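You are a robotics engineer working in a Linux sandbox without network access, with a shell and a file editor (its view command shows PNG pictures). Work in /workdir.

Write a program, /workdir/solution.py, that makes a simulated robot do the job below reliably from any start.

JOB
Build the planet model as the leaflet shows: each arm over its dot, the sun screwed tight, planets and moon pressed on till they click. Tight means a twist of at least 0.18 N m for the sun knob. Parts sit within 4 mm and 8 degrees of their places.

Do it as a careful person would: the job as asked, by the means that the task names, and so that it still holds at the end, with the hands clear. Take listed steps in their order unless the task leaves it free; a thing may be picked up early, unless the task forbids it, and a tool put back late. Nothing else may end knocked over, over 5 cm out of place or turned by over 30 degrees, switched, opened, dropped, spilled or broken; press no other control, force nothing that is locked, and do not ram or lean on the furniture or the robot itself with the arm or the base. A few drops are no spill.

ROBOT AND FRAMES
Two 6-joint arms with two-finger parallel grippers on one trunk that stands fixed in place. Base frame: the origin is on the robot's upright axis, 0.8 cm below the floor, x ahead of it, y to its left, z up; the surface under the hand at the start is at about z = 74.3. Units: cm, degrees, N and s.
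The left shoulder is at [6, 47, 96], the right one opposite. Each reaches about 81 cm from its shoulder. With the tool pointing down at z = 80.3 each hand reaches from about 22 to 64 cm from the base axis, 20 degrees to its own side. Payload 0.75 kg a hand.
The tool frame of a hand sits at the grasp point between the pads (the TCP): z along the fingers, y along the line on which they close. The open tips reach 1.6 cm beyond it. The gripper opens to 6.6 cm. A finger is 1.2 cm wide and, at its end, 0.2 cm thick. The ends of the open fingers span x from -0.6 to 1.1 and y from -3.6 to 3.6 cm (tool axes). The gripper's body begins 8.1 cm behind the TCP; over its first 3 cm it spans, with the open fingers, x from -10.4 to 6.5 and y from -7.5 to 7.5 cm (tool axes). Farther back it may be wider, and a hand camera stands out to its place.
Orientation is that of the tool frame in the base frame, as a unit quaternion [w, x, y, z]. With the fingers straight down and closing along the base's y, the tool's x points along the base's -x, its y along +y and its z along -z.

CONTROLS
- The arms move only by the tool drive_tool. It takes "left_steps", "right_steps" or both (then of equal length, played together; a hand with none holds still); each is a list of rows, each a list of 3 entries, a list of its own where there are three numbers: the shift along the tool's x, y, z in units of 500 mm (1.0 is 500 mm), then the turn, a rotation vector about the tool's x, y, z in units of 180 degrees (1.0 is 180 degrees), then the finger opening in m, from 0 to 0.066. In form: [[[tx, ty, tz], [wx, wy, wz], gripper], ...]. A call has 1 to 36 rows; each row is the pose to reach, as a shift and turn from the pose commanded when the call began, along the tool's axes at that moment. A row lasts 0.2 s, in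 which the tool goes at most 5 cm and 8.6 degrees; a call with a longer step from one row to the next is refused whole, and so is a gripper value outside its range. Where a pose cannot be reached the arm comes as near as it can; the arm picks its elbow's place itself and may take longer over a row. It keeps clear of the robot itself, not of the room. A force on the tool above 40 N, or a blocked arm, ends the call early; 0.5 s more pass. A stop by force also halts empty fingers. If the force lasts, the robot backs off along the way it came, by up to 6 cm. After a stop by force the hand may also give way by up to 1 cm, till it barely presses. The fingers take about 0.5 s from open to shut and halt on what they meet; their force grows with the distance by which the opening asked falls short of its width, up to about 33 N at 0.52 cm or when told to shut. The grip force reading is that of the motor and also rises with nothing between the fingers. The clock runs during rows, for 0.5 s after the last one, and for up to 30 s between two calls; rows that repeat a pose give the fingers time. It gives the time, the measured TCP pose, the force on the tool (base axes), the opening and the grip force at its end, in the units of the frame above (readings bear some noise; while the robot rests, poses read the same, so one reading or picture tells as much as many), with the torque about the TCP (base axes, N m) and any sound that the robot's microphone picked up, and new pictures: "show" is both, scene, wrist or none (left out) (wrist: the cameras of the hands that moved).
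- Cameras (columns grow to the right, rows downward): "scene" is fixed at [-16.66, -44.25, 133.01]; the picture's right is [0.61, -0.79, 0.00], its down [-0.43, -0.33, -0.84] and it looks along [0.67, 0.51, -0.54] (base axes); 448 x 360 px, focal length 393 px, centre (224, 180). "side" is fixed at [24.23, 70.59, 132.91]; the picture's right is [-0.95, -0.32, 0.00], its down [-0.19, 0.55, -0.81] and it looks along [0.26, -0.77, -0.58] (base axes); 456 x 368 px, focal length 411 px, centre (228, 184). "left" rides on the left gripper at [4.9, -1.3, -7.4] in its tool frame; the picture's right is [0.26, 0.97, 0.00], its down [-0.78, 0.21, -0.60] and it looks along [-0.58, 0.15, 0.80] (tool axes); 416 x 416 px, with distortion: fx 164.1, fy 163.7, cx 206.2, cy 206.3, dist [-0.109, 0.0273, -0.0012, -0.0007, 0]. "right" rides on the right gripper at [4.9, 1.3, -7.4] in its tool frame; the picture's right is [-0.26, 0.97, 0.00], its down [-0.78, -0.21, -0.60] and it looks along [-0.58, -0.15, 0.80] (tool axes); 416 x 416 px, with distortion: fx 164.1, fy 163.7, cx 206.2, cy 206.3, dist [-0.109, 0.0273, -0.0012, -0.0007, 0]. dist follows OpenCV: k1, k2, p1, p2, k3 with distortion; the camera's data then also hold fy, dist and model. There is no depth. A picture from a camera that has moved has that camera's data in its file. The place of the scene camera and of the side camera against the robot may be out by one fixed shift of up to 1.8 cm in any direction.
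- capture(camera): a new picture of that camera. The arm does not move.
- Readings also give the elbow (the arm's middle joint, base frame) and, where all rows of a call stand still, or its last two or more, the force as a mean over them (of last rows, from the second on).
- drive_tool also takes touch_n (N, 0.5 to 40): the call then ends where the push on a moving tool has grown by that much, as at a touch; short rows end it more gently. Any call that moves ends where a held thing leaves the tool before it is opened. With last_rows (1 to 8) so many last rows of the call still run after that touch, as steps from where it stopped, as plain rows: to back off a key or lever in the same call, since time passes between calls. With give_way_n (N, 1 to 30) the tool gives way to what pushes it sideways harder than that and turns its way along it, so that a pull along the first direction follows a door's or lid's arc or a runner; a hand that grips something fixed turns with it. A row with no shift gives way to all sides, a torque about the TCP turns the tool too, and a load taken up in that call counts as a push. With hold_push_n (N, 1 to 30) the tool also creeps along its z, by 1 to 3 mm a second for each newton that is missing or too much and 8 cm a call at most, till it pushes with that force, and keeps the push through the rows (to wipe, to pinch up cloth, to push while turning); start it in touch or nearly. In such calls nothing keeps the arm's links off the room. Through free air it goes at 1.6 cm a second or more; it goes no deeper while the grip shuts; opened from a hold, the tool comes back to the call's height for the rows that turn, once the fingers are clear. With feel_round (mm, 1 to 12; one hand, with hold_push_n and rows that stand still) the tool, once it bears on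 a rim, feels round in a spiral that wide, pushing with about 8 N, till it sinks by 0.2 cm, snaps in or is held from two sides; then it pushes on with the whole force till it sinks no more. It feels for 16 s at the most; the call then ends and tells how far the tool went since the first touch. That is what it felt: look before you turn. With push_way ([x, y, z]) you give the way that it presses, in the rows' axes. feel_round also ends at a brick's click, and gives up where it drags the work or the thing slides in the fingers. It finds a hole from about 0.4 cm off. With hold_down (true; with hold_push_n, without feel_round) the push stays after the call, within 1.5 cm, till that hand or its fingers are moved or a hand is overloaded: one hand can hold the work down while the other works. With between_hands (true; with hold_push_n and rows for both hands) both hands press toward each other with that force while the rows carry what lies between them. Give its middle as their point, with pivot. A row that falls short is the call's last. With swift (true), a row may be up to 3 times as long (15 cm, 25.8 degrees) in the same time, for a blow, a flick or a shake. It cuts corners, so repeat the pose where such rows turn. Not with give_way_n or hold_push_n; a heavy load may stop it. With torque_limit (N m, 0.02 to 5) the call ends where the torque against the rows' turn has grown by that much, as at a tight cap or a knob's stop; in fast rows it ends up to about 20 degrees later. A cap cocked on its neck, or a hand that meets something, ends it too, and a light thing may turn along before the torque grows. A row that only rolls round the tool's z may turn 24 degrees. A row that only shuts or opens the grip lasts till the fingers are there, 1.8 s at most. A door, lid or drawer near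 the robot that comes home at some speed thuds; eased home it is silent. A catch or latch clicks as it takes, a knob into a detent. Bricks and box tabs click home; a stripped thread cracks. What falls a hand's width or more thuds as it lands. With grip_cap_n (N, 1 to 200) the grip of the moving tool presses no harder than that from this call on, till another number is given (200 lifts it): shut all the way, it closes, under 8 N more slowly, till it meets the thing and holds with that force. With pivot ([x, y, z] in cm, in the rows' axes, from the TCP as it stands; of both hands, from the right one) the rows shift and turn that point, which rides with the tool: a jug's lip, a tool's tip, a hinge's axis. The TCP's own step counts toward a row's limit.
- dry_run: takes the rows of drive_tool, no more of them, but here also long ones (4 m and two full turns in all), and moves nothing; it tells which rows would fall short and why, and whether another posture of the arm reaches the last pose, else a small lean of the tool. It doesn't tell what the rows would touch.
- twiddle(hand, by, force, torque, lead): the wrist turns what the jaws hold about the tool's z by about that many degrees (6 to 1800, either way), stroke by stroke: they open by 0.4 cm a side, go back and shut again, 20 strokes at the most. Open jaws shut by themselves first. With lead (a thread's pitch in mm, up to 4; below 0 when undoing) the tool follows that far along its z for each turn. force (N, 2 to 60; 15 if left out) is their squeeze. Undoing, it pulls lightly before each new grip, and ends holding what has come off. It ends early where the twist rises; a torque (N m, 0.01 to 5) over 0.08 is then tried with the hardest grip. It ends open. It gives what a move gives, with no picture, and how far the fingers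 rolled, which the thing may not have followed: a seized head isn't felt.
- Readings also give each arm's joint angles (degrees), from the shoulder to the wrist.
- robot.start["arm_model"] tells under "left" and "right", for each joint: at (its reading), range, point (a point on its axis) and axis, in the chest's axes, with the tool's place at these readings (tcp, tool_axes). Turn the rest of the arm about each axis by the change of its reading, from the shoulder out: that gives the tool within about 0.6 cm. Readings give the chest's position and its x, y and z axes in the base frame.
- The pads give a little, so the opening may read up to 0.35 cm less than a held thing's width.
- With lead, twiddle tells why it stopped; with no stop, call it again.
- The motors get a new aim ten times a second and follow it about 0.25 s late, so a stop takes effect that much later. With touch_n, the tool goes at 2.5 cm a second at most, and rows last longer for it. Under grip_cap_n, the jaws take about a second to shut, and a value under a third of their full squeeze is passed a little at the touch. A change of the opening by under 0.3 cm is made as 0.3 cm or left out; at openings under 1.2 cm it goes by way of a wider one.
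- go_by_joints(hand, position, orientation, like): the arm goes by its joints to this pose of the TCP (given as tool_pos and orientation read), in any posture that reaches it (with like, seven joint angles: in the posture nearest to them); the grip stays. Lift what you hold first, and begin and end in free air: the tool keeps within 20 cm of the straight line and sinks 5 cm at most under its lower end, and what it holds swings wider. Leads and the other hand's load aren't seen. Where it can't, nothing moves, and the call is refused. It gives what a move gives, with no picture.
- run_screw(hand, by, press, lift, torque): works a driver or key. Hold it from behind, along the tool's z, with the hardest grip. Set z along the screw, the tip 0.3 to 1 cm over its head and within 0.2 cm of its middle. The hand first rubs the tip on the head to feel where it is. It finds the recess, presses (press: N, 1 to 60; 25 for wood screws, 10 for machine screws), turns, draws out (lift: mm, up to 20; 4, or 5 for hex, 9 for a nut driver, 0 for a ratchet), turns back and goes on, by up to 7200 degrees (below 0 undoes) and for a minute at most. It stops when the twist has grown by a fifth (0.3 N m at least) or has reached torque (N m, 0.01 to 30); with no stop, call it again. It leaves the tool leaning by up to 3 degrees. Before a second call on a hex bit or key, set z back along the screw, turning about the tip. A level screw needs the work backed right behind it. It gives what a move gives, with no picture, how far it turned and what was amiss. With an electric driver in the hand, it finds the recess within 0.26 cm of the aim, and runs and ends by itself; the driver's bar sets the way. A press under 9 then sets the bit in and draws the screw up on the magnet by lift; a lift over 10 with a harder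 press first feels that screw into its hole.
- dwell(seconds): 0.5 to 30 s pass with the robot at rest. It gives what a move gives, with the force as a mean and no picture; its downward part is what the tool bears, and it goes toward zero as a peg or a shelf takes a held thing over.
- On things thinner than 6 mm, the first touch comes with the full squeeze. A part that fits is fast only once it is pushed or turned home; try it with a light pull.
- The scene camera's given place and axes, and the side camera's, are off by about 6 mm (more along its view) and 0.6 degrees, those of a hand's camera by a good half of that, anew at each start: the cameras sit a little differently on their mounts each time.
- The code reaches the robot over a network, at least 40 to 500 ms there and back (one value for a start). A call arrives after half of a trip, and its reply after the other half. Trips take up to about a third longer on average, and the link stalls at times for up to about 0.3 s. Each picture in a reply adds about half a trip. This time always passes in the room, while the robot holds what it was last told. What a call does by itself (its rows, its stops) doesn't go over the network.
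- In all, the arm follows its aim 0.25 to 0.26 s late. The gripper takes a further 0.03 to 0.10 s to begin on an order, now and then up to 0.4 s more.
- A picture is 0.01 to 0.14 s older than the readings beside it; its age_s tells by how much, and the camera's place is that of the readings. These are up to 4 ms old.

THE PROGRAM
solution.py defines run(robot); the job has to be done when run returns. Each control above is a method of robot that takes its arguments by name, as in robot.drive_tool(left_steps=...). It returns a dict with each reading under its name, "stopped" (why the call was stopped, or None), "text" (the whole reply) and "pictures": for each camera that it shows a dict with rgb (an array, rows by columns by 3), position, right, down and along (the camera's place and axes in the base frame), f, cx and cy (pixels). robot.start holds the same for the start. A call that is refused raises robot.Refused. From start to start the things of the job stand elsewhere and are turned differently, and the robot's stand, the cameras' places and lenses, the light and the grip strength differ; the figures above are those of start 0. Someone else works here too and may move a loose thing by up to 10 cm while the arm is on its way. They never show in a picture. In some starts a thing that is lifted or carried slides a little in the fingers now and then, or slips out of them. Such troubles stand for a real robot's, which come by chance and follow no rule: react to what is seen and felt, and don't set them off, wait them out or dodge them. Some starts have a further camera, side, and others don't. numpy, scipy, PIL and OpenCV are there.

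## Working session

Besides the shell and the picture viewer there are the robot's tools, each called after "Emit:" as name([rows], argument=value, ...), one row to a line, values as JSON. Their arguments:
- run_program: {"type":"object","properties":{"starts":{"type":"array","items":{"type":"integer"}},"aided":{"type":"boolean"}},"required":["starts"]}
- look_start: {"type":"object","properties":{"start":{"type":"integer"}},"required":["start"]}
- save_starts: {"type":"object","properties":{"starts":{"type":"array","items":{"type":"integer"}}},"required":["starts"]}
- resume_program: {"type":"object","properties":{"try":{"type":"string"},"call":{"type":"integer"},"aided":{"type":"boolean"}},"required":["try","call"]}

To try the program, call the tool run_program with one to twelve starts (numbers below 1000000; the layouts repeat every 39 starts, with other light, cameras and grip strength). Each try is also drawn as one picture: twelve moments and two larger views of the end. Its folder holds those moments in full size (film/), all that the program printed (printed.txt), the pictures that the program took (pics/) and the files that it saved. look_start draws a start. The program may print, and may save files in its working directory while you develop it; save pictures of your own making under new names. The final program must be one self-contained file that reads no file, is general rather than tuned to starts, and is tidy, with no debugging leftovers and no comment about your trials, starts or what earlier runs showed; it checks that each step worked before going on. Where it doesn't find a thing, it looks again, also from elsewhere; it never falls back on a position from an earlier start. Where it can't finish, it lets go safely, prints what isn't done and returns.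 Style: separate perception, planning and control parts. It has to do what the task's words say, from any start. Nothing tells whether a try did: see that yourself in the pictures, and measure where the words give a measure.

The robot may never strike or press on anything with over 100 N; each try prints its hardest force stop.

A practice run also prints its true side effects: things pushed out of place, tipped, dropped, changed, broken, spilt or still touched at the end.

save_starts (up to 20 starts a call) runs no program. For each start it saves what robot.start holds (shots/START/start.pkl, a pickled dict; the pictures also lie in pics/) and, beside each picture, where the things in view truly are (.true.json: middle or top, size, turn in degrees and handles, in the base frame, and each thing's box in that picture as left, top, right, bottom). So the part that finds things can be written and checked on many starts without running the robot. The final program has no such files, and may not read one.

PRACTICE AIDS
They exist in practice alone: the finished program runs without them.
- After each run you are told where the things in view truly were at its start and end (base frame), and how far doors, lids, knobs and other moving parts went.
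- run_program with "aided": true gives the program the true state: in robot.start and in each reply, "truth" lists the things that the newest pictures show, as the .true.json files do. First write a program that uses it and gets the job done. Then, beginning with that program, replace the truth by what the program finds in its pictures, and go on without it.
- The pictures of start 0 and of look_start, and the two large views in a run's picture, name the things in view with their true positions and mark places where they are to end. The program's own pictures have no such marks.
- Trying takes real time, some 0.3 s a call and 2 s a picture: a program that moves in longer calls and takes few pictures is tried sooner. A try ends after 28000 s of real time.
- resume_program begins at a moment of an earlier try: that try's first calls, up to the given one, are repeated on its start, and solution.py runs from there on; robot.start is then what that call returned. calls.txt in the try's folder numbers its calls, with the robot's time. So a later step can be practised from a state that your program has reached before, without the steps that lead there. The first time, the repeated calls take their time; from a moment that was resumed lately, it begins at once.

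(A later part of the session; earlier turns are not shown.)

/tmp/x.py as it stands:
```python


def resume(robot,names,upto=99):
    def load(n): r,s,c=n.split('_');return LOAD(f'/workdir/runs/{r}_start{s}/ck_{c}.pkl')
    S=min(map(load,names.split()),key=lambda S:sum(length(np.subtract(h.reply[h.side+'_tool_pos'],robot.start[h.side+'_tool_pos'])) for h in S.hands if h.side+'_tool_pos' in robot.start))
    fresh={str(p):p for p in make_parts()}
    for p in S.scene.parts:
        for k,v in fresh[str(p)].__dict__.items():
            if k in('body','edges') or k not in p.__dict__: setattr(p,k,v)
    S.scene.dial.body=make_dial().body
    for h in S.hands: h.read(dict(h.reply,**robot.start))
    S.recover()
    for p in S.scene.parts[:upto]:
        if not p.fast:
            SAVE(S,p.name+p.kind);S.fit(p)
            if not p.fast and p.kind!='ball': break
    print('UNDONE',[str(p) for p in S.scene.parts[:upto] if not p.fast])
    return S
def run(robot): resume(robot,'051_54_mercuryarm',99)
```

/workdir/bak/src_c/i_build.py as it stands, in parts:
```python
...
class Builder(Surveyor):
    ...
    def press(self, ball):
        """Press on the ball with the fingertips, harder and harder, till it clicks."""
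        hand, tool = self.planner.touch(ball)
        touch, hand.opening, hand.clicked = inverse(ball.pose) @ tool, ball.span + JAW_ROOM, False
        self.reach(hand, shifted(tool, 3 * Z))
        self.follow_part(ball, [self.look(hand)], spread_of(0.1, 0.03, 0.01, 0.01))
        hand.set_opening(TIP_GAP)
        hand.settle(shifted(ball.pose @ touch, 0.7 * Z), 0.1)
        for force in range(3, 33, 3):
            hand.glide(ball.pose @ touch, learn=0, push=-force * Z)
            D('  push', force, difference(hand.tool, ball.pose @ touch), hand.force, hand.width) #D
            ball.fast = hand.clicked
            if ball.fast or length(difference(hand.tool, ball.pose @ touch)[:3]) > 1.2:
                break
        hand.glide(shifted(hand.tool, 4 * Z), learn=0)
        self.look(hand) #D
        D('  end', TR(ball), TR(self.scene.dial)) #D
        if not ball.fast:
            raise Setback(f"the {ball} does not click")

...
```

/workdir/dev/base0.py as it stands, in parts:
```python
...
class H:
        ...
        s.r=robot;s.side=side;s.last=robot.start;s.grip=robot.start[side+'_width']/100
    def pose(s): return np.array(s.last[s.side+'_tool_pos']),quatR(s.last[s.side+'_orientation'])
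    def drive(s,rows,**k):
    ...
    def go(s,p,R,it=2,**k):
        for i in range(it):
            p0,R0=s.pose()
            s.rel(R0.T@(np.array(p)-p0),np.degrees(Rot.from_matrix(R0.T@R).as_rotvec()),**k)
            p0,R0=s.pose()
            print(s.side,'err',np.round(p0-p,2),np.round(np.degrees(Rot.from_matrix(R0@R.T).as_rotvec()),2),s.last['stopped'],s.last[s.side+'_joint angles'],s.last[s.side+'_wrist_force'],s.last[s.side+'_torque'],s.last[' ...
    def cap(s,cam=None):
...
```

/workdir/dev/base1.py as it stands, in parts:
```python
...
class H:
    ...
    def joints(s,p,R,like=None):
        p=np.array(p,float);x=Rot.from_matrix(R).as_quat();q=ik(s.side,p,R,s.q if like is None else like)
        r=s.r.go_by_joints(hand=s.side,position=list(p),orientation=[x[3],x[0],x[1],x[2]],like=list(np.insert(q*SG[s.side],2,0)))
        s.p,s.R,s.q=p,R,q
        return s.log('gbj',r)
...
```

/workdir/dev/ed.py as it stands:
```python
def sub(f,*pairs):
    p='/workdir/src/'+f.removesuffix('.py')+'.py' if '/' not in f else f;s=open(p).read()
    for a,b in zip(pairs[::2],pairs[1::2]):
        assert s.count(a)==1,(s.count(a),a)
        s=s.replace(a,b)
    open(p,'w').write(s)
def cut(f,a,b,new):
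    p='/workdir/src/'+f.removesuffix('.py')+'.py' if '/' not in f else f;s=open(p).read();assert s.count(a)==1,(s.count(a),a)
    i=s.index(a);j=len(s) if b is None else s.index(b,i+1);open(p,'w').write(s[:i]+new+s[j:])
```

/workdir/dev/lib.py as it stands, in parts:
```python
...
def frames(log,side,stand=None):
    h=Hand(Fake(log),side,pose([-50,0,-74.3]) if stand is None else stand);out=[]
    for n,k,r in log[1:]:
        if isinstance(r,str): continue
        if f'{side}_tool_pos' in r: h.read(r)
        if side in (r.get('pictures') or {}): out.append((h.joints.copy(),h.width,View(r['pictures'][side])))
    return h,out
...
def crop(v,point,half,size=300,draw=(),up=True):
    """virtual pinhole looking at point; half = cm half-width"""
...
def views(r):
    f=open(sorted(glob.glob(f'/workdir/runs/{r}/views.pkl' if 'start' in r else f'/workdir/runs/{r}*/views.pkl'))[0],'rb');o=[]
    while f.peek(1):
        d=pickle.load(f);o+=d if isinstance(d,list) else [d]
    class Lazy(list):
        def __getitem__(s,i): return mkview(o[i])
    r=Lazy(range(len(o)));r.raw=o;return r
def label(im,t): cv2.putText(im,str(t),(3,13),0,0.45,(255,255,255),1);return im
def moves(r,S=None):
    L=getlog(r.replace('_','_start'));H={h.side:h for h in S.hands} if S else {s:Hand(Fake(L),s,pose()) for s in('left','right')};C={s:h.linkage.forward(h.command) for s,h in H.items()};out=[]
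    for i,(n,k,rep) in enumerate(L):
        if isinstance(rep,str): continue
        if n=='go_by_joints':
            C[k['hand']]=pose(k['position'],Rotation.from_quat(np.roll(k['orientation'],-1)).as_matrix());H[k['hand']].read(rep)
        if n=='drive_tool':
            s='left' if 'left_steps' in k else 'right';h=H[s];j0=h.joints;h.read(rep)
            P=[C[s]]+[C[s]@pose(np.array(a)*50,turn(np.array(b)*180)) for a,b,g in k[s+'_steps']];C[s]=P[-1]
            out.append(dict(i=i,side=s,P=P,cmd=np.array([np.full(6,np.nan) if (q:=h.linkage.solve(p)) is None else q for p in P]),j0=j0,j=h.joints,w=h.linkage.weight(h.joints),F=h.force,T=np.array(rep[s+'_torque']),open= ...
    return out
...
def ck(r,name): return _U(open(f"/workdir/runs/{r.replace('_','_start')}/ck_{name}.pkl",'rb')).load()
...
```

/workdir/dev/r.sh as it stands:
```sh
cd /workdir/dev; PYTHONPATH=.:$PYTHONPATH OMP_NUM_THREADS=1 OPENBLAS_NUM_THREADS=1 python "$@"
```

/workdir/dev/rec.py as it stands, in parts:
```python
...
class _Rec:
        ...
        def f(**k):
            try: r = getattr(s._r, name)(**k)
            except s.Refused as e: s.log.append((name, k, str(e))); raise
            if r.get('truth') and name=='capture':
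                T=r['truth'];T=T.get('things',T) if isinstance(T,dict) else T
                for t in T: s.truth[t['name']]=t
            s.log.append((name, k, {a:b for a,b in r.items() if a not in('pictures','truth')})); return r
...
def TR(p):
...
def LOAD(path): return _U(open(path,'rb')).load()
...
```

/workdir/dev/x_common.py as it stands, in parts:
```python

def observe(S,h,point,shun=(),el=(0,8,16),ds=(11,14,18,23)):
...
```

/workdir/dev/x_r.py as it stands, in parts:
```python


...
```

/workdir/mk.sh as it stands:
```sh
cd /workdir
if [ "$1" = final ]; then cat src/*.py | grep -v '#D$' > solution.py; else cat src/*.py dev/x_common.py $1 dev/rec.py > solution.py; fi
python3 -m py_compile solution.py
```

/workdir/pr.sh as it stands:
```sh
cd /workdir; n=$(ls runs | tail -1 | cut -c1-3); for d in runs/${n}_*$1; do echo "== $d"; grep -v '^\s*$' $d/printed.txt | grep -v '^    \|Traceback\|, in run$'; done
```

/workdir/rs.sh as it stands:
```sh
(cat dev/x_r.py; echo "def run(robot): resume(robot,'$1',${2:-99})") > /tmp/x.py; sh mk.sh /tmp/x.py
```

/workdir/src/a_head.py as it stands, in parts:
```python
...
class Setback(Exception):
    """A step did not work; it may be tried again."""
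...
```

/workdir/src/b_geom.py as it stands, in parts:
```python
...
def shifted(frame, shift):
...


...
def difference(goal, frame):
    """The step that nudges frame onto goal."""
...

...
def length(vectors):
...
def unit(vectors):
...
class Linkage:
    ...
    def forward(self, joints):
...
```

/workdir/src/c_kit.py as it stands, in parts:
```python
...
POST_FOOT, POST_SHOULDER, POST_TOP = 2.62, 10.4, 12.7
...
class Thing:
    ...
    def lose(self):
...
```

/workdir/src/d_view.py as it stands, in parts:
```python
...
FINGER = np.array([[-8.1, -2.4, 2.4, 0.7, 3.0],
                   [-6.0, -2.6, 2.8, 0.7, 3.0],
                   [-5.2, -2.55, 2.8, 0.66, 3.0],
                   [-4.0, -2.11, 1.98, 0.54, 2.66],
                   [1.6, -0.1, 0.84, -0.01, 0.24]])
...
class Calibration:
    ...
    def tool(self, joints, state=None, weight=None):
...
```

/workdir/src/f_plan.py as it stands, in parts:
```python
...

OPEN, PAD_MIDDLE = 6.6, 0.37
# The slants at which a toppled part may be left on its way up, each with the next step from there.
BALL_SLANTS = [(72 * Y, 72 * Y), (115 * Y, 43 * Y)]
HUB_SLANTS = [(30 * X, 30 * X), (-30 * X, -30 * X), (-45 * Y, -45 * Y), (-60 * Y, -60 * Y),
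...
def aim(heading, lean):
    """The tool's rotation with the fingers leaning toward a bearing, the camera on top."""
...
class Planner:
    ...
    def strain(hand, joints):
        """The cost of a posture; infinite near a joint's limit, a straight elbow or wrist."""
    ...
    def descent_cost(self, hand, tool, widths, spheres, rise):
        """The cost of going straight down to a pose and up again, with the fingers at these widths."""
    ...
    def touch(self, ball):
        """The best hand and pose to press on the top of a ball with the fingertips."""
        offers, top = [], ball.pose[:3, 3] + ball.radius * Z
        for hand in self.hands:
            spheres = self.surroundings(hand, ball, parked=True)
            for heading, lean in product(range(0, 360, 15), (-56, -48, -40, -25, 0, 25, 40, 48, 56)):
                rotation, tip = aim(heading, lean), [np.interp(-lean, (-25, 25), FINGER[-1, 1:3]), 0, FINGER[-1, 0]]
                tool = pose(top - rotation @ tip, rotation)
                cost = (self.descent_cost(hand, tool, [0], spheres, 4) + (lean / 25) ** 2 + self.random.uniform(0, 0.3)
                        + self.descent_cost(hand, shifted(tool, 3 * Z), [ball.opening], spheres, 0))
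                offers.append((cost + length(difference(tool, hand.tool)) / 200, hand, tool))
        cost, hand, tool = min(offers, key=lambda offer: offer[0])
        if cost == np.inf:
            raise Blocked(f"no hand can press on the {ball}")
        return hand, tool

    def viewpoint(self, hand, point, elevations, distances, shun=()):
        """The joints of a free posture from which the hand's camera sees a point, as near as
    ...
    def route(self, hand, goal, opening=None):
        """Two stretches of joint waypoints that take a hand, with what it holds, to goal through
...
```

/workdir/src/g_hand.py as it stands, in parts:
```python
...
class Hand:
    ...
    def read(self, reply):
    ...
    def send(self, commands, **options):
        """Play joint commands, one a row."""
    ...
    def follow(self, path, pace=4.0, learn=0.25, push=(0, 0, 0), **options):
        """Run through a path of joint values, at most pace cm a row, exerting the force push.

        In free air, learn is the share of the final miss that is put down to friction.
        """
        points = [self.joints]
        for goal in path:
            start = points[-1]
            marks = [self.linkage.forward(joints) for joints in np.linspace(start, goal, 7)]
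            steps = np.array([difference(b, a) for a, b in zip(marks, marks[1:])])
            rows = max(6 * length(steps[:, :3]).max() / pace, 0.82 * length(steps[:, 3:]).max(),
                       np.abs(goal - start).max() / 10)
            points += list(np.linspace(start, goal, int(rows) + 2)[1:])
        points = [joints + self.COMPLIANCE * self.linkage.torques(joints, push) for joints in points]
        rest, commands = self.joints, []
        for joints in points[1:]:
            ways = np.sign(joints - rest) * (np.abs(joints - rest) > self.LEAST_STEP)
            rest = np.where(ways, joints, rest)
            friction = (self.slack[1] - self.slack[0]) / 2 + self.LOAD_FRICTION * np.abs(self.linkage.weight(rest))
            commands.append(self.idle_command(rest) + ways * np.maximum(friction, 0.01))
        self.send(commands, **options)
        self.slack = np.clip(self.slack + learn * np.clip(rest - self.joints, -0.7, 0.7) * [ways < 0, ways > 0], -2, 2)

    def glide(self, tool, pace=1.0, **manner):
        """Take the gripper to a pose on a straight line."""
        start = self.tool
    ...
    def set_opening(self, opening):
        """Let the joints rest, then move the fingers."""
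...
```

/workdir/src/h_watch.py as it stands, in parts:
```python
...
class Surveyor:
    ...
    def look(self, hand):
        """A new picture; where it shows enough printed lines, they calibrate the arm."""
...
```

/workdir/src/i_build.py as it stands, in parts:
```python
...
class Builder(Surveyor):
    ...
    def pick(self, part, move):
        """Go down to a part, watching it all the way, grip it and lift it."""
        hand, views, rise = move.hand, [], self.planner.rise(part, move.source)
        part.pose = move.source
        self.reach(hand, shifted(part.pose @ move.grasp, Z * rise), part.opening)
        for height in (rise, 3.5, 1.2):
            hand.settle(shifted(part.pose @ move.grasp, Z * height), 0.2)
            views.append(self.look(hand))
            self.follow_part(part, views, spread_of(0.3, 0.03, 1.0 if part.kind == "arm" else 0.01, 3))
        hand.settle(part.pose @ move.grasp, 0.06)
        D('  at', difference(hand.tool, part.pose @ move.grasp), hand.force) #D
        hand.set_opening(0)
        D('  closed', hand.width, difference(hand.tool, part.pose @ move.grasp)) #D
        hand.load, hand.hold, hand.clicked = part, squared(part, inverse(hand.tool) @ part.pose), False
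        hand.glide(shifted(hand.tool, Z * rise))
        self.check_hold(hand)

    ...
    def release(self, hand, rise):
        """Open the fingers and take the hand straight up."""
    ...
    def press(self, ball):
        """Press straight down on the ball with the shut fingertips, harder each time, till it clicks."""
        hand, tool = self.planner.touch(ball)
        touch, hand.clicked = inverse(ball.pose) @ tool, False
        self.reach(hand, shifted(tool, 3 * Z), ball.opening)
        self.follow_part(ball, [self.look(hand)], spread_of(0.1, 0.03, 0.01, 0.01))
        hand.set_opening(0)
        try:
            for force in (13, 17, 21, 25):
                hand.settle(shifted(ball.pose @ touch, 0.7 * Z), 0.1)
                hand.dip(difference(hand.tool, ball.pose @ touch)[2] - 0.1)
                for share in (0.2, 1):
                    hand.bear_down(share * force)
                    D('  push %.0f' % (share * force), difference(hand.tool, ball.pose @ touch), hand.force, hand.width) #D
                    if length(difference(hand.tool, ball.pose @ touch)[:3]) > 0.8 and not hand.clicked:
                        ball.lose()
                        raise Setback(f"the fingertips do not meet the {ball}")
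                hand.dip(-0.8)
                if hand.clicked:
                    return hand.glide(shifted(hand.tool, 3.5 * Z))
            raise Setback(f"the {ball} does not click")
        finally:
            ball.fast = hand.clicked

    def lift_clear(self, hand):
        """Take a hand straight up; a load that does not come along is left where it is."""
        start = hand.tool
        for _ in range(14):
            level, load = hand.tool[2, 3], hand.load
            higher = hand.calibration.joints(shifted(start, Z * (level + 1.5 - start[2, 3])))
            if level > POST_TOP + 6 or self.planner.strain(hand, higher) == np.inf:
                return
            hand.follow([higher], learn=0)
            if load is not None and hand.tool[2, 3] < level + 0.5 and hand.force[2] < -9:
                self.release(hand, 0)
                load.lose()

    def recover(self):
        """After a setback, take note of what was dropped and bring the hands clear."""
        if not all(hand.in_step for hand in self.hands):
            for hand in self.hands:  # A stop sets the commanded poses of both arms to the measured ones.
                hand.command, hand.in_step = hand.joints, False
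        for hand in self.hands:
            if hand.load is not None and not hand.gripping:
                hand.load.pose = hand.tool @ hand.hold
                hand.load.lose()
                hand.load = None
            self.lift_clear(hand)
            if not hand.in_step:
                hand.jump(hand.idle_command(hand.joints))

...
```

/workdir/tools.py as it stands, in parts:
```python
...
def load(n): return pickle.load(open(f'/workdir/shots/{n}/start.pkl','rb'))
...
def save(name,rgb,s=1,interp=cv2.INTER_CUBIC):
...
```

View /workdir/tmp/a.png

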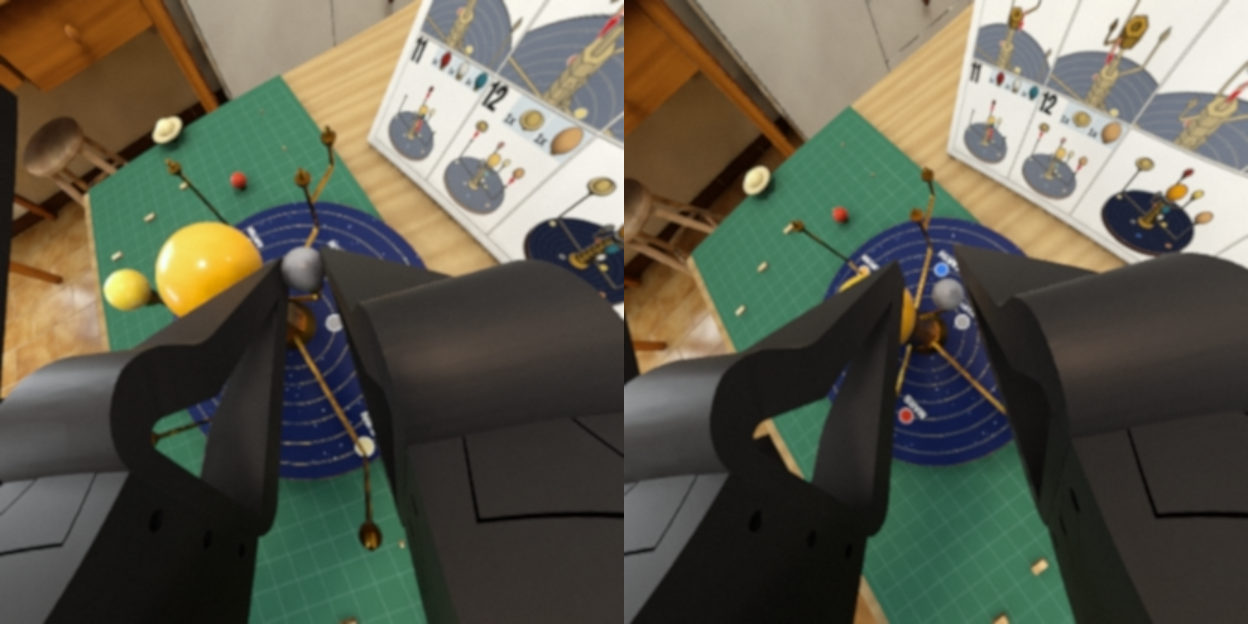

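```bash
cd /workdir && sed -n 1100,1107p runs/053_start93/calls.txt; cat > dev/x_k.py <<'E'
def run(robot):
    S=LOAD('/workdir/runs/053_start93/ck_marsball.pkl')
    for h in S.hands: h.read(dict(h.reply,**robot.start))
    l,h=S.hands;sc=S.scene;mer=sc.parts[9]
    def st(t): print(t,h.tool[:3,3],h.force,h.width,h.reply['right_grasp_force'],h.joints-h.command,h.reply['text'][:0])
    st('start');S.look(h);print(TR(mer),TR(sc.dial),TR(sc.parts[5]),TR(sc.parts[7]))
    robot.capture(camera='scene')
    pt=mer.pose[:3,3]+.8*Z;shun=[]
    for el in ((10,20),(30,40),(50,60)):
        q=S.planner.viewpoint(l,pt,el,(11,13,16,20),shun)
        if q is None: print('none');continue
        try: l.follow(sum(S.planner.route(l,q),[]))
        except Setback as e: print(e);continue
        v=S.look(l);shun.append(unit(pt-v.position));print('obs',v.index,v.located,pt-v.position,TR(mer),TR(sc.dial),TR(sc.parts[5]))
    def attempt(name,f):
        try: f()
        except Setback as e: print(e)
        st(name);S.look(l)
    attempt('relax',lambda:h.set_opening(0))
    attempt('open .3',lambda:h.set_opening(.4))
    attempt('up',lambda:h.glide(shifted(h.tool,1.5*Z),learn=0))
    attempt('open 1.5',lambda:h.set_opening(1.5))
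    attempt('up',lambda:h.glide(shifted(h.tool,1.5*Z),learn=0))
    S.look(h)
E
sh mk.sh dev/x_k.py
```

```text
1100 2092.7 s drive_tool
1101 2094.2 s drive_tool
1102 2095.8 s drive_tool
1103 2097.0 s drive_tool
1104 2098.6 s drive_tool
1105 2099.8 s drive_tool
1106 2100.8 s go_by_joints
1107 2101.9 s drive_tool
```

Emit:
resume_program(try="053_start93", call=1104, aided=true)

```text
start 93: the program ran to its end; ended at 2127 s after 23 calls; force stops 0; side effects: none; picture: runs/054_start93/film.png
truly, at the start (base frame, cm): star dial middle [54.5, -0.1, 81.3], turned 101.0 degrees; saturn arm middle [34.1, 22.8, 79.9], turned -84.0 degrees; jupiter arm middle [38.7, -24.6, 79.3], turned -84.0 degrees; mars arm middle [39.9, 24.6, 78.7], turned -84.0 degrees; earth arm middle [44.7, -24.0, 78.0], turned -84.0 degrees; venus arm middle [58.6, 29.7, 77.4], turned 3.0 degrees; mercury arm middle [69.4, -24.2, 76.7], turned -115.0 degrees; spacer collar middle [57.2, 19.8, 75.6], turned -116.0 degrees; saturn ball middle [45.6, 33.0, 76.4], turned 20.0 degrees; jupiter ball middle [56.2, -30.6, 76.8], turned 96.0 degrees; mars ball middle [53.2, 18.8, 76.0], turned 173.0 degrees; earth ball middle [57.4, -25.0, 76.2], turned 64.0 degrees; moon ball middle [46.5, -32.3, 75.8], turned -23.0 degrees; venus ball middle [35.4, 32.8, 76.1], turned 170.0 degrees; mercury ball middle [34.3, 3.3, 75.9], turned -105.0 degrees; sun knob middle [50.6, -20.0, 77.1], turned 137.0 degrees
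truly, at the end (base frame, cm): star dial middle [53.8, 0.0, 81.3], turned 100.0 degrees; saturn arm middle [54.6, -5.3, 82.6], turned -80.0 degrees; jupiter arm middle [53.0, 4.5, 83.2], turned 100.0 degrees; mars arm middle [50.8, -2.3, 83.9], turned -142.0 degrees; earth arm middle [57.2, 2.9, 84.5], turned 40.0 degrees; venus arm middle [51.7, 0.8, 85.1], turned 159.0 degrees; mercury arm middle [55.2, -0.5, 85.8], turned -21.0 degrees; spacer collar middle [53.8, -0.1, 85.9], turned -137.0 degrees; saturn ball middle [45.7, 33.0, 76.4], turned 20.0 degrees; jupiter ball middle [56.2, -30.7, 76.8], turned 96.0 degrees; mars ball middle [53.3, 18.8, 76.0], turned 173.0 degrees; earth ball middle [57.4, -25.0, 76.2], turned 64.0 degrees; moon ball middle [46.6, -32.3, 75.8], turned -23.0 degrees; venus ball middle [48.9, 1.8, 88.1], turned 6.0 degrees; mercury ball middle [57.3, -1.3, 87.8], turned -22.0 degrees; sun knob middle [53.8, 0.0, 88.7], turned 101.0 degrees
```

```bash
cd /workdir; sh pr.sh | cut -c1-250; cat > /tmp/a.py <<'E'
from lib import *
V=views('054_start93');S=ck('053_93','marsball');pt=S.scene.parts[9].pose[:3,3]+.8*Z
ims=[label(crop(V[i],pt,3.5,380),i) for i in range(len(V))]
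while len(ims)%4: ims.append(ims[0]*0)
save('a',np.vstack([np.hstack(ims[i:i+4]) for i in range(0,len(ims),4)]))
E
sh dev/r.sh /tmp/a.py
```

```text
== runs/054_start93
start [ 4.73 -3.13 14.93] [  2.    0.6 -17.3] 0.0 27.3 [-0.05  4.22  2.72 -0.26  0.06 -0.63] 
([57.3, -1.2, 88.0], -24.0, 0, [87.0, 88.9]) ([53.8, 0.1, 81.4], 100.0, 0, [75.0, 87.8]) ([55.1, -0.4, 85.9], -20.0, 0, [84.1, 87.6]) ([53.7, 0.2, 88.8], 101.0, 0, [86.6, 91.0])
obs 1 False [  3.47 -12.4   -2.2 ] ([57.3, -1.2, 88.0], -24.0, 0, [87.0, 88.9]) ([53.8, 0.1, 81.4], 100.0, 0, [75.0, 87.8]) ([55.1, -0.4, 85.9], -20.0, 0, [84.1, 87.6])
obs 2 True [  3.52 -11.91 -10.03] ([57.3, -1.2, 88.0], -24.0, 0, [87.0, 88.9]) ([53.8, 0.1, 81.4], 100.0, 0, [75.0, 87.8]) ([55.1, -0.4, 85.9], -20.0, 0, [84.1, 87.6])
obs 3 True [  8.24  -9.95 -15.14] ([57.3, -1.2, 88.0], -24.0, 0, [87.0, 88.9]) ([53.8, 0.1, 81.4], 100.0, 0, [75.0, 87.8]) ([55.1, -0.4, 85.9], -20.0, 0, [84.1, 87.6])
relax [ 4.65 -3.3  14.91] [-9.1 -5.7 -1.7] 0.0 27.5 [-0.06  1.33  1.   -0.8   0.44  0.14] 
open .3 [ 4.44 -2.98 15.02] [-7.4 -4.7 -0.7] 0.39 0.1 [ 0.31  1.34  0.9  -0.19  0.14  0.04] 
up [ 4.47 -2.96 17.08] [ 0.9  0.8 -5.6] 0.39 0.1 [-0.02  1.94  1.68  0.16 -0.04 -0.44] 
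open 1.5 [ 4.44 -2.97 17.03] [ 0.6  0.2 -1.8] 1.51 0.1 [-0.01  1.33  1.21 -0.09 -0.05 -0.46] 
up [ 4.6  -3.01 19.03] [ 0.5 -0.5 -5.3] 1.51 0.1 [-0.04  2.04  1.62 -0.08 -0.34 -0.35] 
real 94 cpu 3 views 10
```

View /workdir/tmp/a.png

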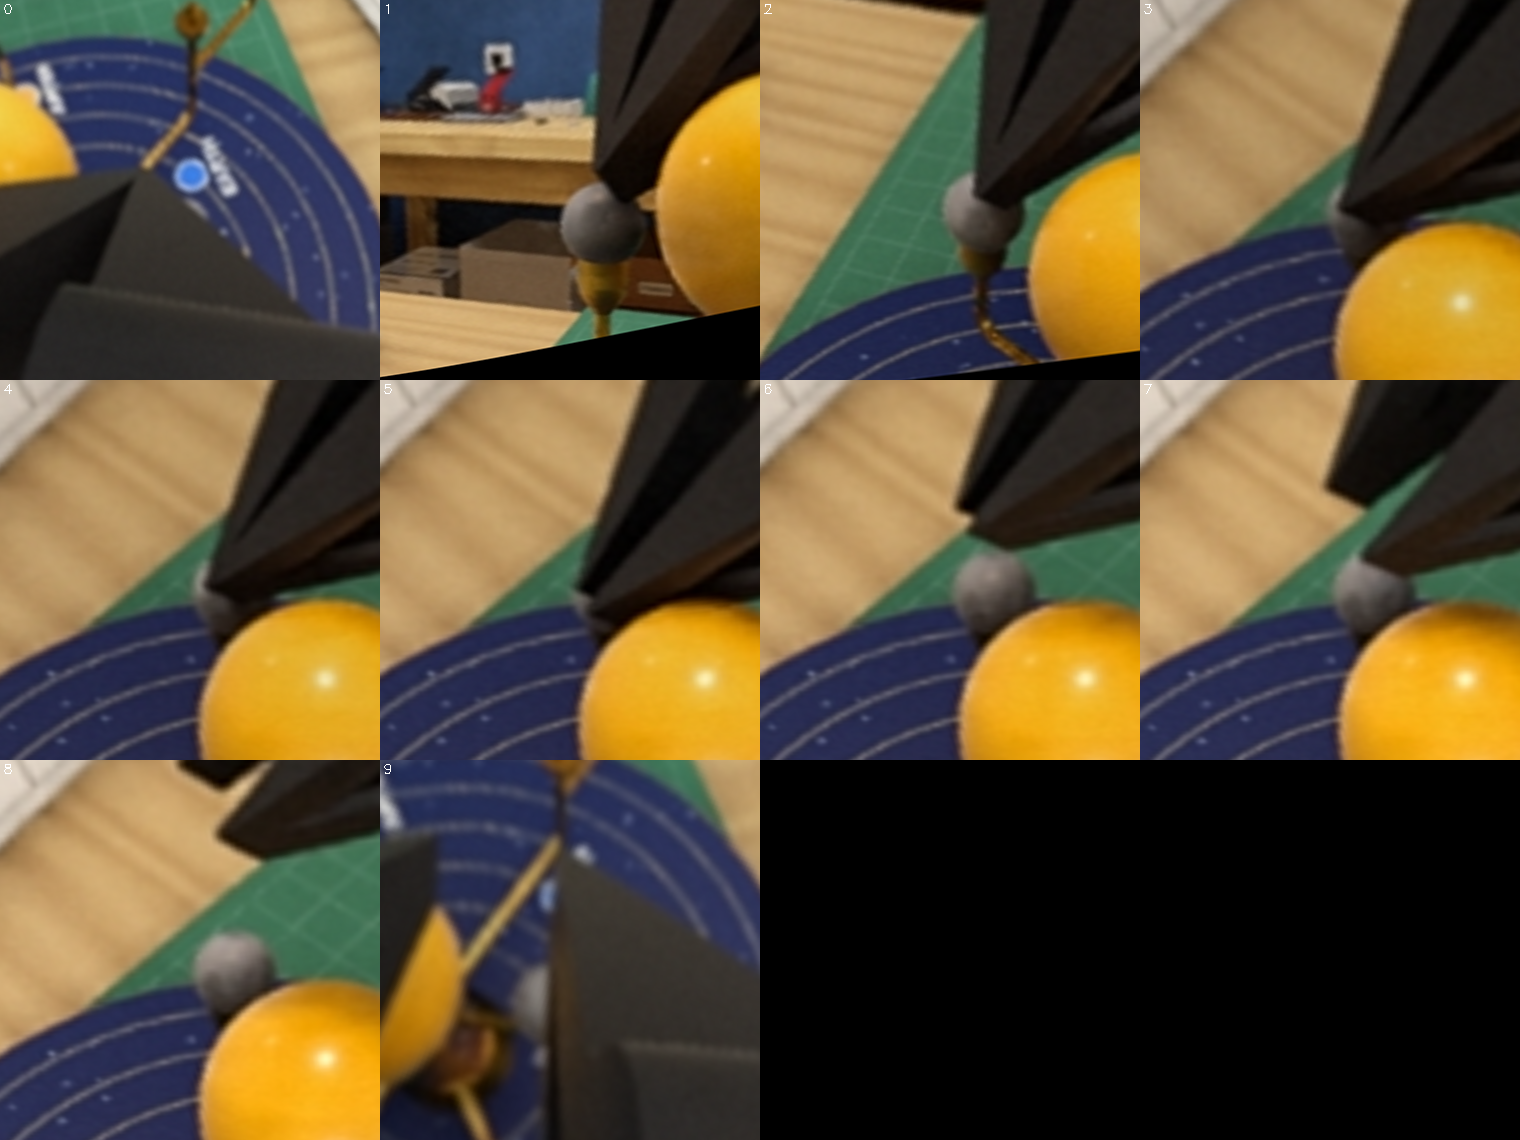

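```bash
cd /workdir && cat > /tmp/a.py <<'E'
import glob,re,numpy as np,collections
n=0;C=collections.Counter();E=[]
for f in sorted(glob.glob('/workdir/runs/0[45][138]_*/printed.txt')):
    part=None;last=None
    for l in open(f):
        if l.startswith('checkpoint'):
            part=l.split()[1]
        if '!! snap' in l: last='snap'
        m=re.match(r'  push (\d+) \[(.*?)\]',l)
        if m:
            F=int(m[1]);d=np.array(m[2].split(),float)
            if F>10:
                n+=1
                if last=='snap': C[F]+=1
                E.append(np.hypot(*d[:2]))
                if np.linalg.norm(d[:3])>.45: print(f.split('/')[3],part,F,prev[:3],d[:3],last)
            prev=d;last=None
print(n,C,np.percentile(E,[50,90,99]))
E
python /tmp/a.py
```

```text
041_start32 moonball 17 [-0.19 -0.34  0.07] [-0.44 -0.49 -0.33] snap
041_start37 mercuryball 17 [-0.15  0.14  0.05] [-0.32  0.28 -0.29] snap
041_start37 marsball1 13 [-0.2   0.17 -0.2 ] [-1.17  0.7  -3.2 ] None
041_start37 marsball5 13 [-0.33  0.11 -0.12] [-1.28  0.18 -2.53] None
041_start37 marsball6 13 [-0.22  0.02 -0.07] [-1.27 -0.09 -2.42] None
041_start37 marsball7 13 [-0.09  0.07  0.04] [ 0.09  0.61 -0.72] None
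041_start37 marsball8 13 [ 0.1  -0.01  0.09] [ 0.07  0.43 -0.7 ] None
041_start37 marsball9 13 [ 0.04  0.   -0.31] [ 0.1   0.33 -0.81] None
041_start37 marsball10 13 [ 0.02  0.17 -0.08] [-0.23  0.51 -1.18] snap
041_start37 earthball 13 [-0.12  0.04  0.06] [-0.34  0.03 -0.35] None
041_start37 earthball 17 [-0.07  0.15  0.05] [-0.45  0.11 -0.51] None
041_start37 earthball 21 [-0.15 -0.04 -0.06] [-0.49 -0.03 -0.58] None
041_start37 earthball 25 [-0.27  0.1  -0.09] [-0.77  0.04 -0.69] None
041_start37 earthball1 13 [0.16 0.04 0.04] [ 0.69  1.11 -2.12] None
041_start37 earthball2 13 [-0.16 -0.14 -0.16] [-0.49 -0.27 -0.62] snap
041_start41 mercuryball 17 [-0.16 -0.09  0.04] [-0.41 -0.18 -0.17] None
041_start41 mercuryball 21 [-0.21 -0.13 -0.01] [-0.38 -0.25 -0.17] None
041_start42 moonball 13 [-0.23 -0.07  0.09] [-0.97 -0.32 -1.47] snap
048_start40 moonball 17 [-0.15  0.18  0.1 ] [-0.34  1.1  -1.76] snap
048_start51 mercuryball 17 [-0.1   0.25  0.05] [-0.17  0.49 -0.24] snap
053_start68 mercuryball 13 [-0.12  0.28  0.22] [-0.23  0.47 -0.18] snap
053_start80 venusball 21 [-0.17  0.01  0.22] [-1.95 -0.68 -4.1 ] snap
053_start80 mercuryball 13 [-0.09 -0.15  0.19] [-0.35 -0.29 -0.11] None
053_start86 mercuryball 25 [-0.13 -0.24  0.16] [-0.69 -1.76 -3.38] snap
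053_start93 mercuryball0 13 [-0.09  0.01  0.23] [-0.42  0.28 -0.11] snap
053_start93 moonball 21 [-0.19 -0.11  0.13] [-1.42 -0.03 -2.58] snap
396 Counter({13: 147, 17: 61, 21: 24, 25: 4}) [0.12529964 0.2889618  1.30980293]
```

```bash
cd /workdir && cat > /tmp/a.py <<'E'
from lib import *
import re
R=[]
for f in sorted(glob.glob('/workdir/runs/05[13]_*/printed.txt')):
    L=pickle.load(open(f.replace('printed.txt','log.pkl'),'rb'))
    idx={}
    for n,k,r in L[1:]:
        if n=='drive_tool' and not isinstance(r,str):
            s='left' if 'left_steps' in k else 'right'
            if r[s+'_width']<.1 and len(k[s+'_steps'])==4: idx[tuple(r[s+'_wrist_force'])]=(s,r)
    for l in open(f):
        m=re.match(r'  push (\d+) \[(.*?)\] \[(.*?)\]',l)
        if m:
            F=int(m[1]);d=np.array(m[2].split(),float);k=tuple(map(float,m[3].split()))
            if F>10 and k in idx:
                s,r=idx[k];u=unit((np.array(r[s+'_tool_pos'])-[6,47 if s=='left' else -47,0])*[1,1,0]);v=np.cross(Z,u)*(1 if s=='left' else -1)
                Q=Rotation.from_quat(np.roll(r[s+'_orientation'],-1)).as_matrix()
                R.append([F,prev[:3]@u,prev[:3]@v,prev[2],d[:3]@u,d[:3]@v,d[2],np.degrees(np.arccos(-Q[2,2])),Q[:,2]@u,Q[:,2]@v,d[:3]@Q[:,1]])
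            prev=d
R=np.array(R);print(len(R))
for lo,hi in ((0,12),(12,33),(33,70)):
    r=R[(R[:,7]>=lo)&(R[:,7]<hi)];print(lo,hi,len(r));print(np.median(r,0));print(np.percentile(r,[10,90],axis=0))
print(R[R[:,6]<-.05])
E
sh dev/r.sh /tmp/a.py
```

```text
206
0 12 50
[13.    0.01 -0.01  0.2  -0.   -0.    0.06  2.5  -0.   -0.01 -0.01]
[[13.   -0.09 -0.09  0.13 -0.09 -0.08 -0.03  0.94 -0.03 -0.07 -0.09]
 [17.    0.09  0.08  0.28  0.11  0.09  0.15  4.39  0.02  0.07  0.09]]
12 33 132
[13.   -0.02 -0.01  0.23 -0.1   0.01  0.07 23.87  0.36 -0.12  0.  ]
[[13.   -0.12 -0.08  0.15 -0.26 -0.11 -0.03 21.59  0.27 -0.28 -0.12]
 [21.    0.06  0.08  0.32  0.05  0.11  0.16 25.9   0.4   0.21  0.12]]
33 70 24
[13.   -0.   -0.03  0.23 -0.06 -0.04  0.08 39.32  0.61 -0.19 -0.06]
[[13.   -0.11 -0.09  0.13 -0.17 -0.16 -0.03 38.35  0.58 -0.29 -0.15]
 [19.8   0.06  0.05  0.28  0.04  0.09  0.19 41.72  0.63 -0.11  0.12]]
[[13.    0.02 -0.15  0.09  0.01 -0.15 -0.09 23.21  0.38  0.11  0.13]
 [13.    0.1   0.06  0.05  0.14  0.07 -0.09  4.17  0.02 -0.07 -0.01]
 [13.   -0.14  0.16  0.09 -0.19  0.16 -0.11 23.49  0.39  0.09 -0.21]
 [13.    0.09  0.08  0.1   0.12  0.16 -0.15  3.82  0.01 -0.07  0.12]
 [17.   -0.04 -0.05  0.2  -0.12  0.06 -0.07 24.19  0.33 -0.25  0.02]
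 [17.   -0.11 -0.08  0.22 -0.33 -0.08 -0.08 21.55  0.18 -0.32 -0.32]
 [13.    0.04 -0.02  0.14  0.03  0.06 -0.07  2.67  0.03  0.04 -0.06]
 [13.   -0.29  0.09  0.22 -0.51  0.12 -0.18 21.32  0.33 -0.15 -0.12]
 [13.   -0.11  0.03  0.08 -0.15  0.08 -0.09 23.05  0.35  0.18 -0.14]
 [21.   -0.16 -0.11  0.13 -0.32 -0.11 -0.09 23.38  0.38 -0.12  0.17]
 [13.   -0.09 -0.07  0.1  -0.04 -0.03 -0.06  2.64  0.    0.05  0.02]
 [21.   -0.13 -0.11  0.22 -1.95 -0.69 -4.1  20.47  0.29 -0.2  -1.07]
 [13.   -0.17  0.04  0.19 -0.45 -0.05 -0.11 24.73  0.41  0.08  0.07]
 [21.   -0.11 -0.02  0.1  -0.25 -0.02 -0.1  24.93  0.41  0.08  0.06]
 [25.   -0.26  0.09  0.16 -1.71  0.81 -3.38 19.58  0.28  0.18  1.3 ]
 [13.   -0.06 -0.07  0.23 -0.12 -0.49 -0.11 45.22  0.63 -0.32 -0.49]
 [21.   -0.22 -0.02  0.13 -1.17 -0.8  -2.58 19.01  0.26 -0.19 -1.2 ]
 [13.   -0.2  -0.13  0.11 -0.38 -0.17 -0.11 25.32  0.35  0.25 -0.04]]
```

```bash
cd /workdir && cat > /tmp/a.py <<'E'
from lib import *
for r in ('053_98','053_104','053_70','053_86','051_61','051_64'):
    o=[]
    for m in moves(r):
        h=m['h'];d=difference(h.linkage.forward(m['j']+h.SAG*m['w']),m['P'][-1])[:3]
        o.append((length(d),m['i'],len(m['P'])-1,m['rep']['stopped'] is not None))
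    a=np.array(o);print(r,np.percentile(a[:,0],[50,90]),[(int(x[1]),int(x[2]),round(x[0],1)) for x in o if x[0]>1.3 and x[2] not in(4,) and not x[3]][:30])
E
sh dev/r.sh /tmp/a.py 2>&1 | grep -v '!!' | sed 's/np.float64//g'
```

```text
053_98 [0.67 1.33] [(83, 1, (3.4)), (106, 2, (1.4)), (115, 1, (1.4)), (121, 2, (1.5)), (124, 3, (1.4)), (125, 3, (1.3)), (127, 2, (1.3)), (129, 1, (3.8)), (154, 1, (1.4)), (169, 1, (3.7)), (197, 1, (1.6)), (202, 1, (3.6)), (265, 2, (1.5)), (266, 1, (3.7)), (269, 7, (1.3)), (285, 1, (1.3)), (286, 1, (1.3)), (288, 1, (1.4)), (326, 7, (1.4)), (335, 3, (2.2)), (338, 7, (1.4)), (370, 3, (1.4)), (371, 1, (3.5)), (376, 2, (1.4)), (402, 16, (1.3)), (404, 2, (1.4)), (411, 1, (1.3)), (413, 1, (3.6)), (453, 2, (1.4)), (461, 1, (2.5))]
053_104 [0.66 1.32] [(81, 1, (3.2)), (119, 1, (3.4)), (159, 1, (3.4)), (196, 1, (3.6)), (199, 9, (1.4)), (228, 3, (1.3)), (229, 1, (3.2)), (256, 7, (1.3)), (278, 1, (1.3)), (289, 1, (3.3)), (369, 1, (3.4)), (394, 2, (1.5)), (410, 1, (2.5)), (414, 27, (1.5)), (416, 5, (1.4)), (423, 18, (1.3)), (431, 22, (1.4)), (438, 22, (1.3)), (445, 22, (1.4)), (452, 22, (1.3)), (459, 22, (1.3)), (466, 22, (1.3)), (473, 22, (1.3)), (480, 22, (1.3)), (487, 22, (1.4)), (497, 22, (1.5)), (504, 22, (1.5)), (511, 22, (1.5)), (518, 22, (1.4)), (525, 22, (1.4))]
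053_70 [0.62 1.28] [(76, 1, (1.6)), (84, 1, (3.5)), (123, 2, (1.3)), (124, 1, (3.6)), (148, 1, (1.6)), (159, 1, (3.3)), (194, 3, (1.4)), (196, 3, (1.4)), (197, 1, (3.5)), (252, 1, (3.5)), (301, 3, (1.4)), (303, 2, (1.4)), (310, 3, (1.6)), (311, 1, (3.9)), (343, 14, (1.3)), (345, 2, (1.4)), (352, 1, (3.3)), (388, 2, (1.3)), (396, 1, (2.9)), (411, 17, (1.6)), (419, 22, (1.5)), (426, 21, (1.5)), (433, 21, (1.5)), (440, 21, (1.5)), (447, 21, (1.5)), (457, 22, (1.4)), (464, 22, (1.4)), (471, 21, (1.4)), (480, 21, (1.4)), (487, 21, (1.4))]
053_86 [0.68 1.31] [(73, 3, (1.5)), (75, 3, (1.5)), (79, 2, (1.5)), (80, 1, (4.2)), (113, 1, (3.2)), (137, 3, (1.5)), (148, 3, (1.4)), (172, 1, (3.2)), (202, 3, (1.3)), (203, 1, (3.1)), (208, 10, (1.7)), (213, 3, (1.5)), (217, 1, (1.4)), (223, 7, (1.6)), (262, 1, (2.9)), (301, 1, (2.4)), (315, 32, (1.3)), (333, 2, (1.5)), (339, 3, (1.4)), (340, 1, (3.4)), (343, 5, (1.4)), (376, 1, (2.3)), (382, 5, (1.3)), (396, 26, (1.3)), (403, 26, (1.4)), (417, 26, (1.3)), (424, 26, (1.3)), (432, 26, (1.4)), (439, 26, (1.4)), (446, 26, (1.3))]
051_61 [0.66 1.29] [(87, 1, (3.0)), (135, 1, (3.8)), (136, 1, (3.8)), (137, 1, (3.8)), (138, 1, (3.8)), (139, 1, (3.3)), (148, 13, (1.4)), (156, 17, (1.4)), (190, 5, (1.3)), (193, 2, (3.1)), (225, 1, (3.0)), (249, 1, (10.3)), (265, 18, (1.4)), (283, 1, (2.4)), (284, 1, (2.1)), (285, 1, (2.2)), (286, 1, (2.3)), (287, 1, (2.1)), (305, 25, (1.5)), (330, 1, (1.5)), (331, 1, (1.5)), (332, 1, (1.6)), (333, 1, (1.6)), (346, 1, (3.8)), (349, 9, (1.3)), (378, 1, (3.0)), (399, 25, (1.4)), (400, 1, (1.4)), (435, 1, (3.0)), (443, 9, (1.4))]
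051_64 [0.72 1.33] [(79, 2, (1.4)), (80, 1, (3.3)), (88, 3, (1.4)), (102, 7, (1.6)), (119, 1, (1.5)), (127, 1, (3.5)), (150, 2, (1.3)), (166, 1, (3.2)), (194, 3, (1.4)), (197, 6, (1.3)), (205, 3, (1.3)), (207, 2, (1.4)), (210, 7, (1.4)), (229, 2, (1.3)), (230, 1, (3.2)), (255, 1, (1.4)), (268, 3, (1.3)), (269, 1, (3.3)), (302, 1, (1.6)), (306, 3, (1.7)), (313, 1, (1.4)), (317, 7, (1.5)), (327, 1, (3.1)), (369, 1, (3.2)), (379, 26, (1.4)), (383, 22, (1.3)), (401, 2, (16.4)), (402, 1, (16.6)), (410, 20, (1.6)), (412, 31, (1.4))]
```

```bash
cd /workdir && cat > /tmp/a.py <<'E'
from ed import *
sub('f_plan','OPEN, PAD_MIDDLE = 6.6, 0.37\n','OPEN, PAD_MIDDLE = 6.6, 0.37\nTIP_GAP = 0.25  # Fingertips that press on a ball stay this far apart, lest they nip it.\n',
'''                rotation, tip = aim(heading, lean), [np.interp(-lean, (-25, 25), FINGER[-1, 1:3]), 0, FINGER[-1, 0]]
''','''                rotation, tip = aim(heading, lean), [PAD_MIDDLE - 0.57 * np.sign(lean), 0, FINGER[-1, 0]]
''','''                cost = (self.descent_cost(hand, tool, [0], spheres, 4) + (lean / 25) ** 2 + self.random.uniform(0, 0.3)
                        + self.descent_cost(hand, shifted(tool, 3 * Z), [ball.opening], spheres, 0))
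''','''                cost = (self.descent_cost(hand, tool, [TIP_GAP], spheres, 4)
                        + self.descent_cost(hand, shifted(tool, 3 * Z), [ball.opening], spheres, 0)
                        + (lean / 25) ** 2 + self.random.uniform(0, 0.3))
''')
sub('g_hand','''        self.send(commands, **options)
        self.slack''','''        self.send(commands, **options)
        if learn and length(difference(self.calibration.tool(rest), self.tool)[:3]) > 0.9: D('  !! lag', difference(self.calibration.tool(rest), self.tool)[:3], len(commands)) #D
        if learn and length(difference(self.calibration.tool(rest), self.tool)[:3]) > 2.2:
            raise Setback(f"something holds the {self.side} hand back")
        self.slack''')
sub('i_build','''        """Press straight down on the ball with the shut fingertips,''','''        """Press straight down on the ball with the fingertips,''',
'''        hand.set_opening(0)
        try:''','''        hand.set_opening(TIP_GAP)
        try:''')
cut('i_build','    def lift_clear','    def recover','''    def lift_clear(self, hand):
        """Take a hand straight up, little by little; it lets go of what does not come along."""
        start = hand.tool
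        for _ in range(20):
            level, load = hand.tool[2, 3], hand.load
            higher = hand.calibration.joints(shifted(start, Z * (level + 1.5 - start[2, 3])))
            if level > POST_TOP + 6 or self.planner.strain(hand, higher) == np.inf:
                return
            hand.follow([higher], learn=0)
            stuck = hand.tool[2, 3] < level + 0.5 and hand.force[2] < -9
            if stuck and load is None:
                hand.set_opening(min(hand.width + 0.4, OPEN))
            elif stuck:
                self.release(hand, 0)
                load.lose()
        raise Setback(f"the {hand.side} hand does not come free")

''')
E
sh dev/r.sh /tmp/a.py; sh rs.sh "053_93_marsball"
```

```text
(no output)
```

Emit:
resume_program(try="053_start93", call=1104, aided=true)

```text
start 93: the program ran to its end; ended at 2844 s after 434 calls; force stops 0; side effects: none; picture: runs/055_start93/film.png
truly, at the start (base frame, cm): star dial middle [54.5, -0.1, 81.3], turned 101.0 degrees; saturn arm middle [34.1, 22.8, 79.9], turned -84.0 degrees; jupiter arm middle [38.7, -24.6, 79.3], turned -84.0 degrees; mars arm middle [39.9, 24.6, 78.7], turned -84.0 degrees; earth arm middle [44.7, -24.0, 78.0], turned -84.0 degrees; venus arm middle [58.6, 29.7, 77.4], turned 3.0 degrees; mercury arm middle [69.4, -24.2, 76.7], turned -115.0 degrees; spacer collar middle [57.2, 19.8, 75.6], turned -116.0 degrees; saturn ball middle [45.6, 33.0, 76.4], turned 20.0 degrees; jupiter ball middle [56.2, -30.6, 76.8], turned 96.0 degrees; mars ball middle [53.2, 18.8, 76.0], turned 173.0 degrees; earth ball middle [57.4, -25.0, 76.2], turned 64.0 degrees; moon ball middle [46.5, -32.3, 75.8], turned -23.0 degrees; venus ball middle [35.4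, 32.8, 76.1], turned 170.0 degrees; mercury ball middle [34.3, 3.3, 75.9], turned -105.0 degrees; sun knob middle [50.6, -20.0, 77.1], turned 137.0 degrees
truly, at the end (base frame, cm): star dial middle [53.7, -0.2, 81.3], turned 99.0 degrees; saturn arm middle [54.4, -5.5, 82.6], turned -82.0 degrees; jupiter arm middle [53.0, 4.3, 83.2], turned 99.0 degrees; mars arm middle [50.7, -2.5, 83.9], turned -143.0 degrees; earth arm middle [57.2, 2.6, 84.5], turned 39.0 degrees; venus arm middle [51.7, 0.6, 85.1], turned 158.0 degrees; mercury arm middle [55.0, -0.8, 85.8], turned -22.0 degrees; spacer collar middle [53.7, -0.3, 85.9], turned -138.0 degrees; saturn ball middle [55.4, -11.6, 88.5], turned -41.0 degrees; jupiter ball middle [52.2, 9.7, 88.7], turned -147.0 degrees; mars ball middle [47.0, -5.2, 88.0], turned -172.0 degrees; earth ball middle [59.0, 4.1, 88.1], turned 10.0 degrees; moon ball middle [61.3, 6.0, 87.7], turned 48.0 degrees; venus ball middle [48.8, 1.7, 88.1], turned 4.0 degrees; mercury ball middle [57.2, -1.6, 87.8], turned -22.0 degrees; sun knob middle [53.7, -0.2, 88.7], turned 99.0 degrees
```

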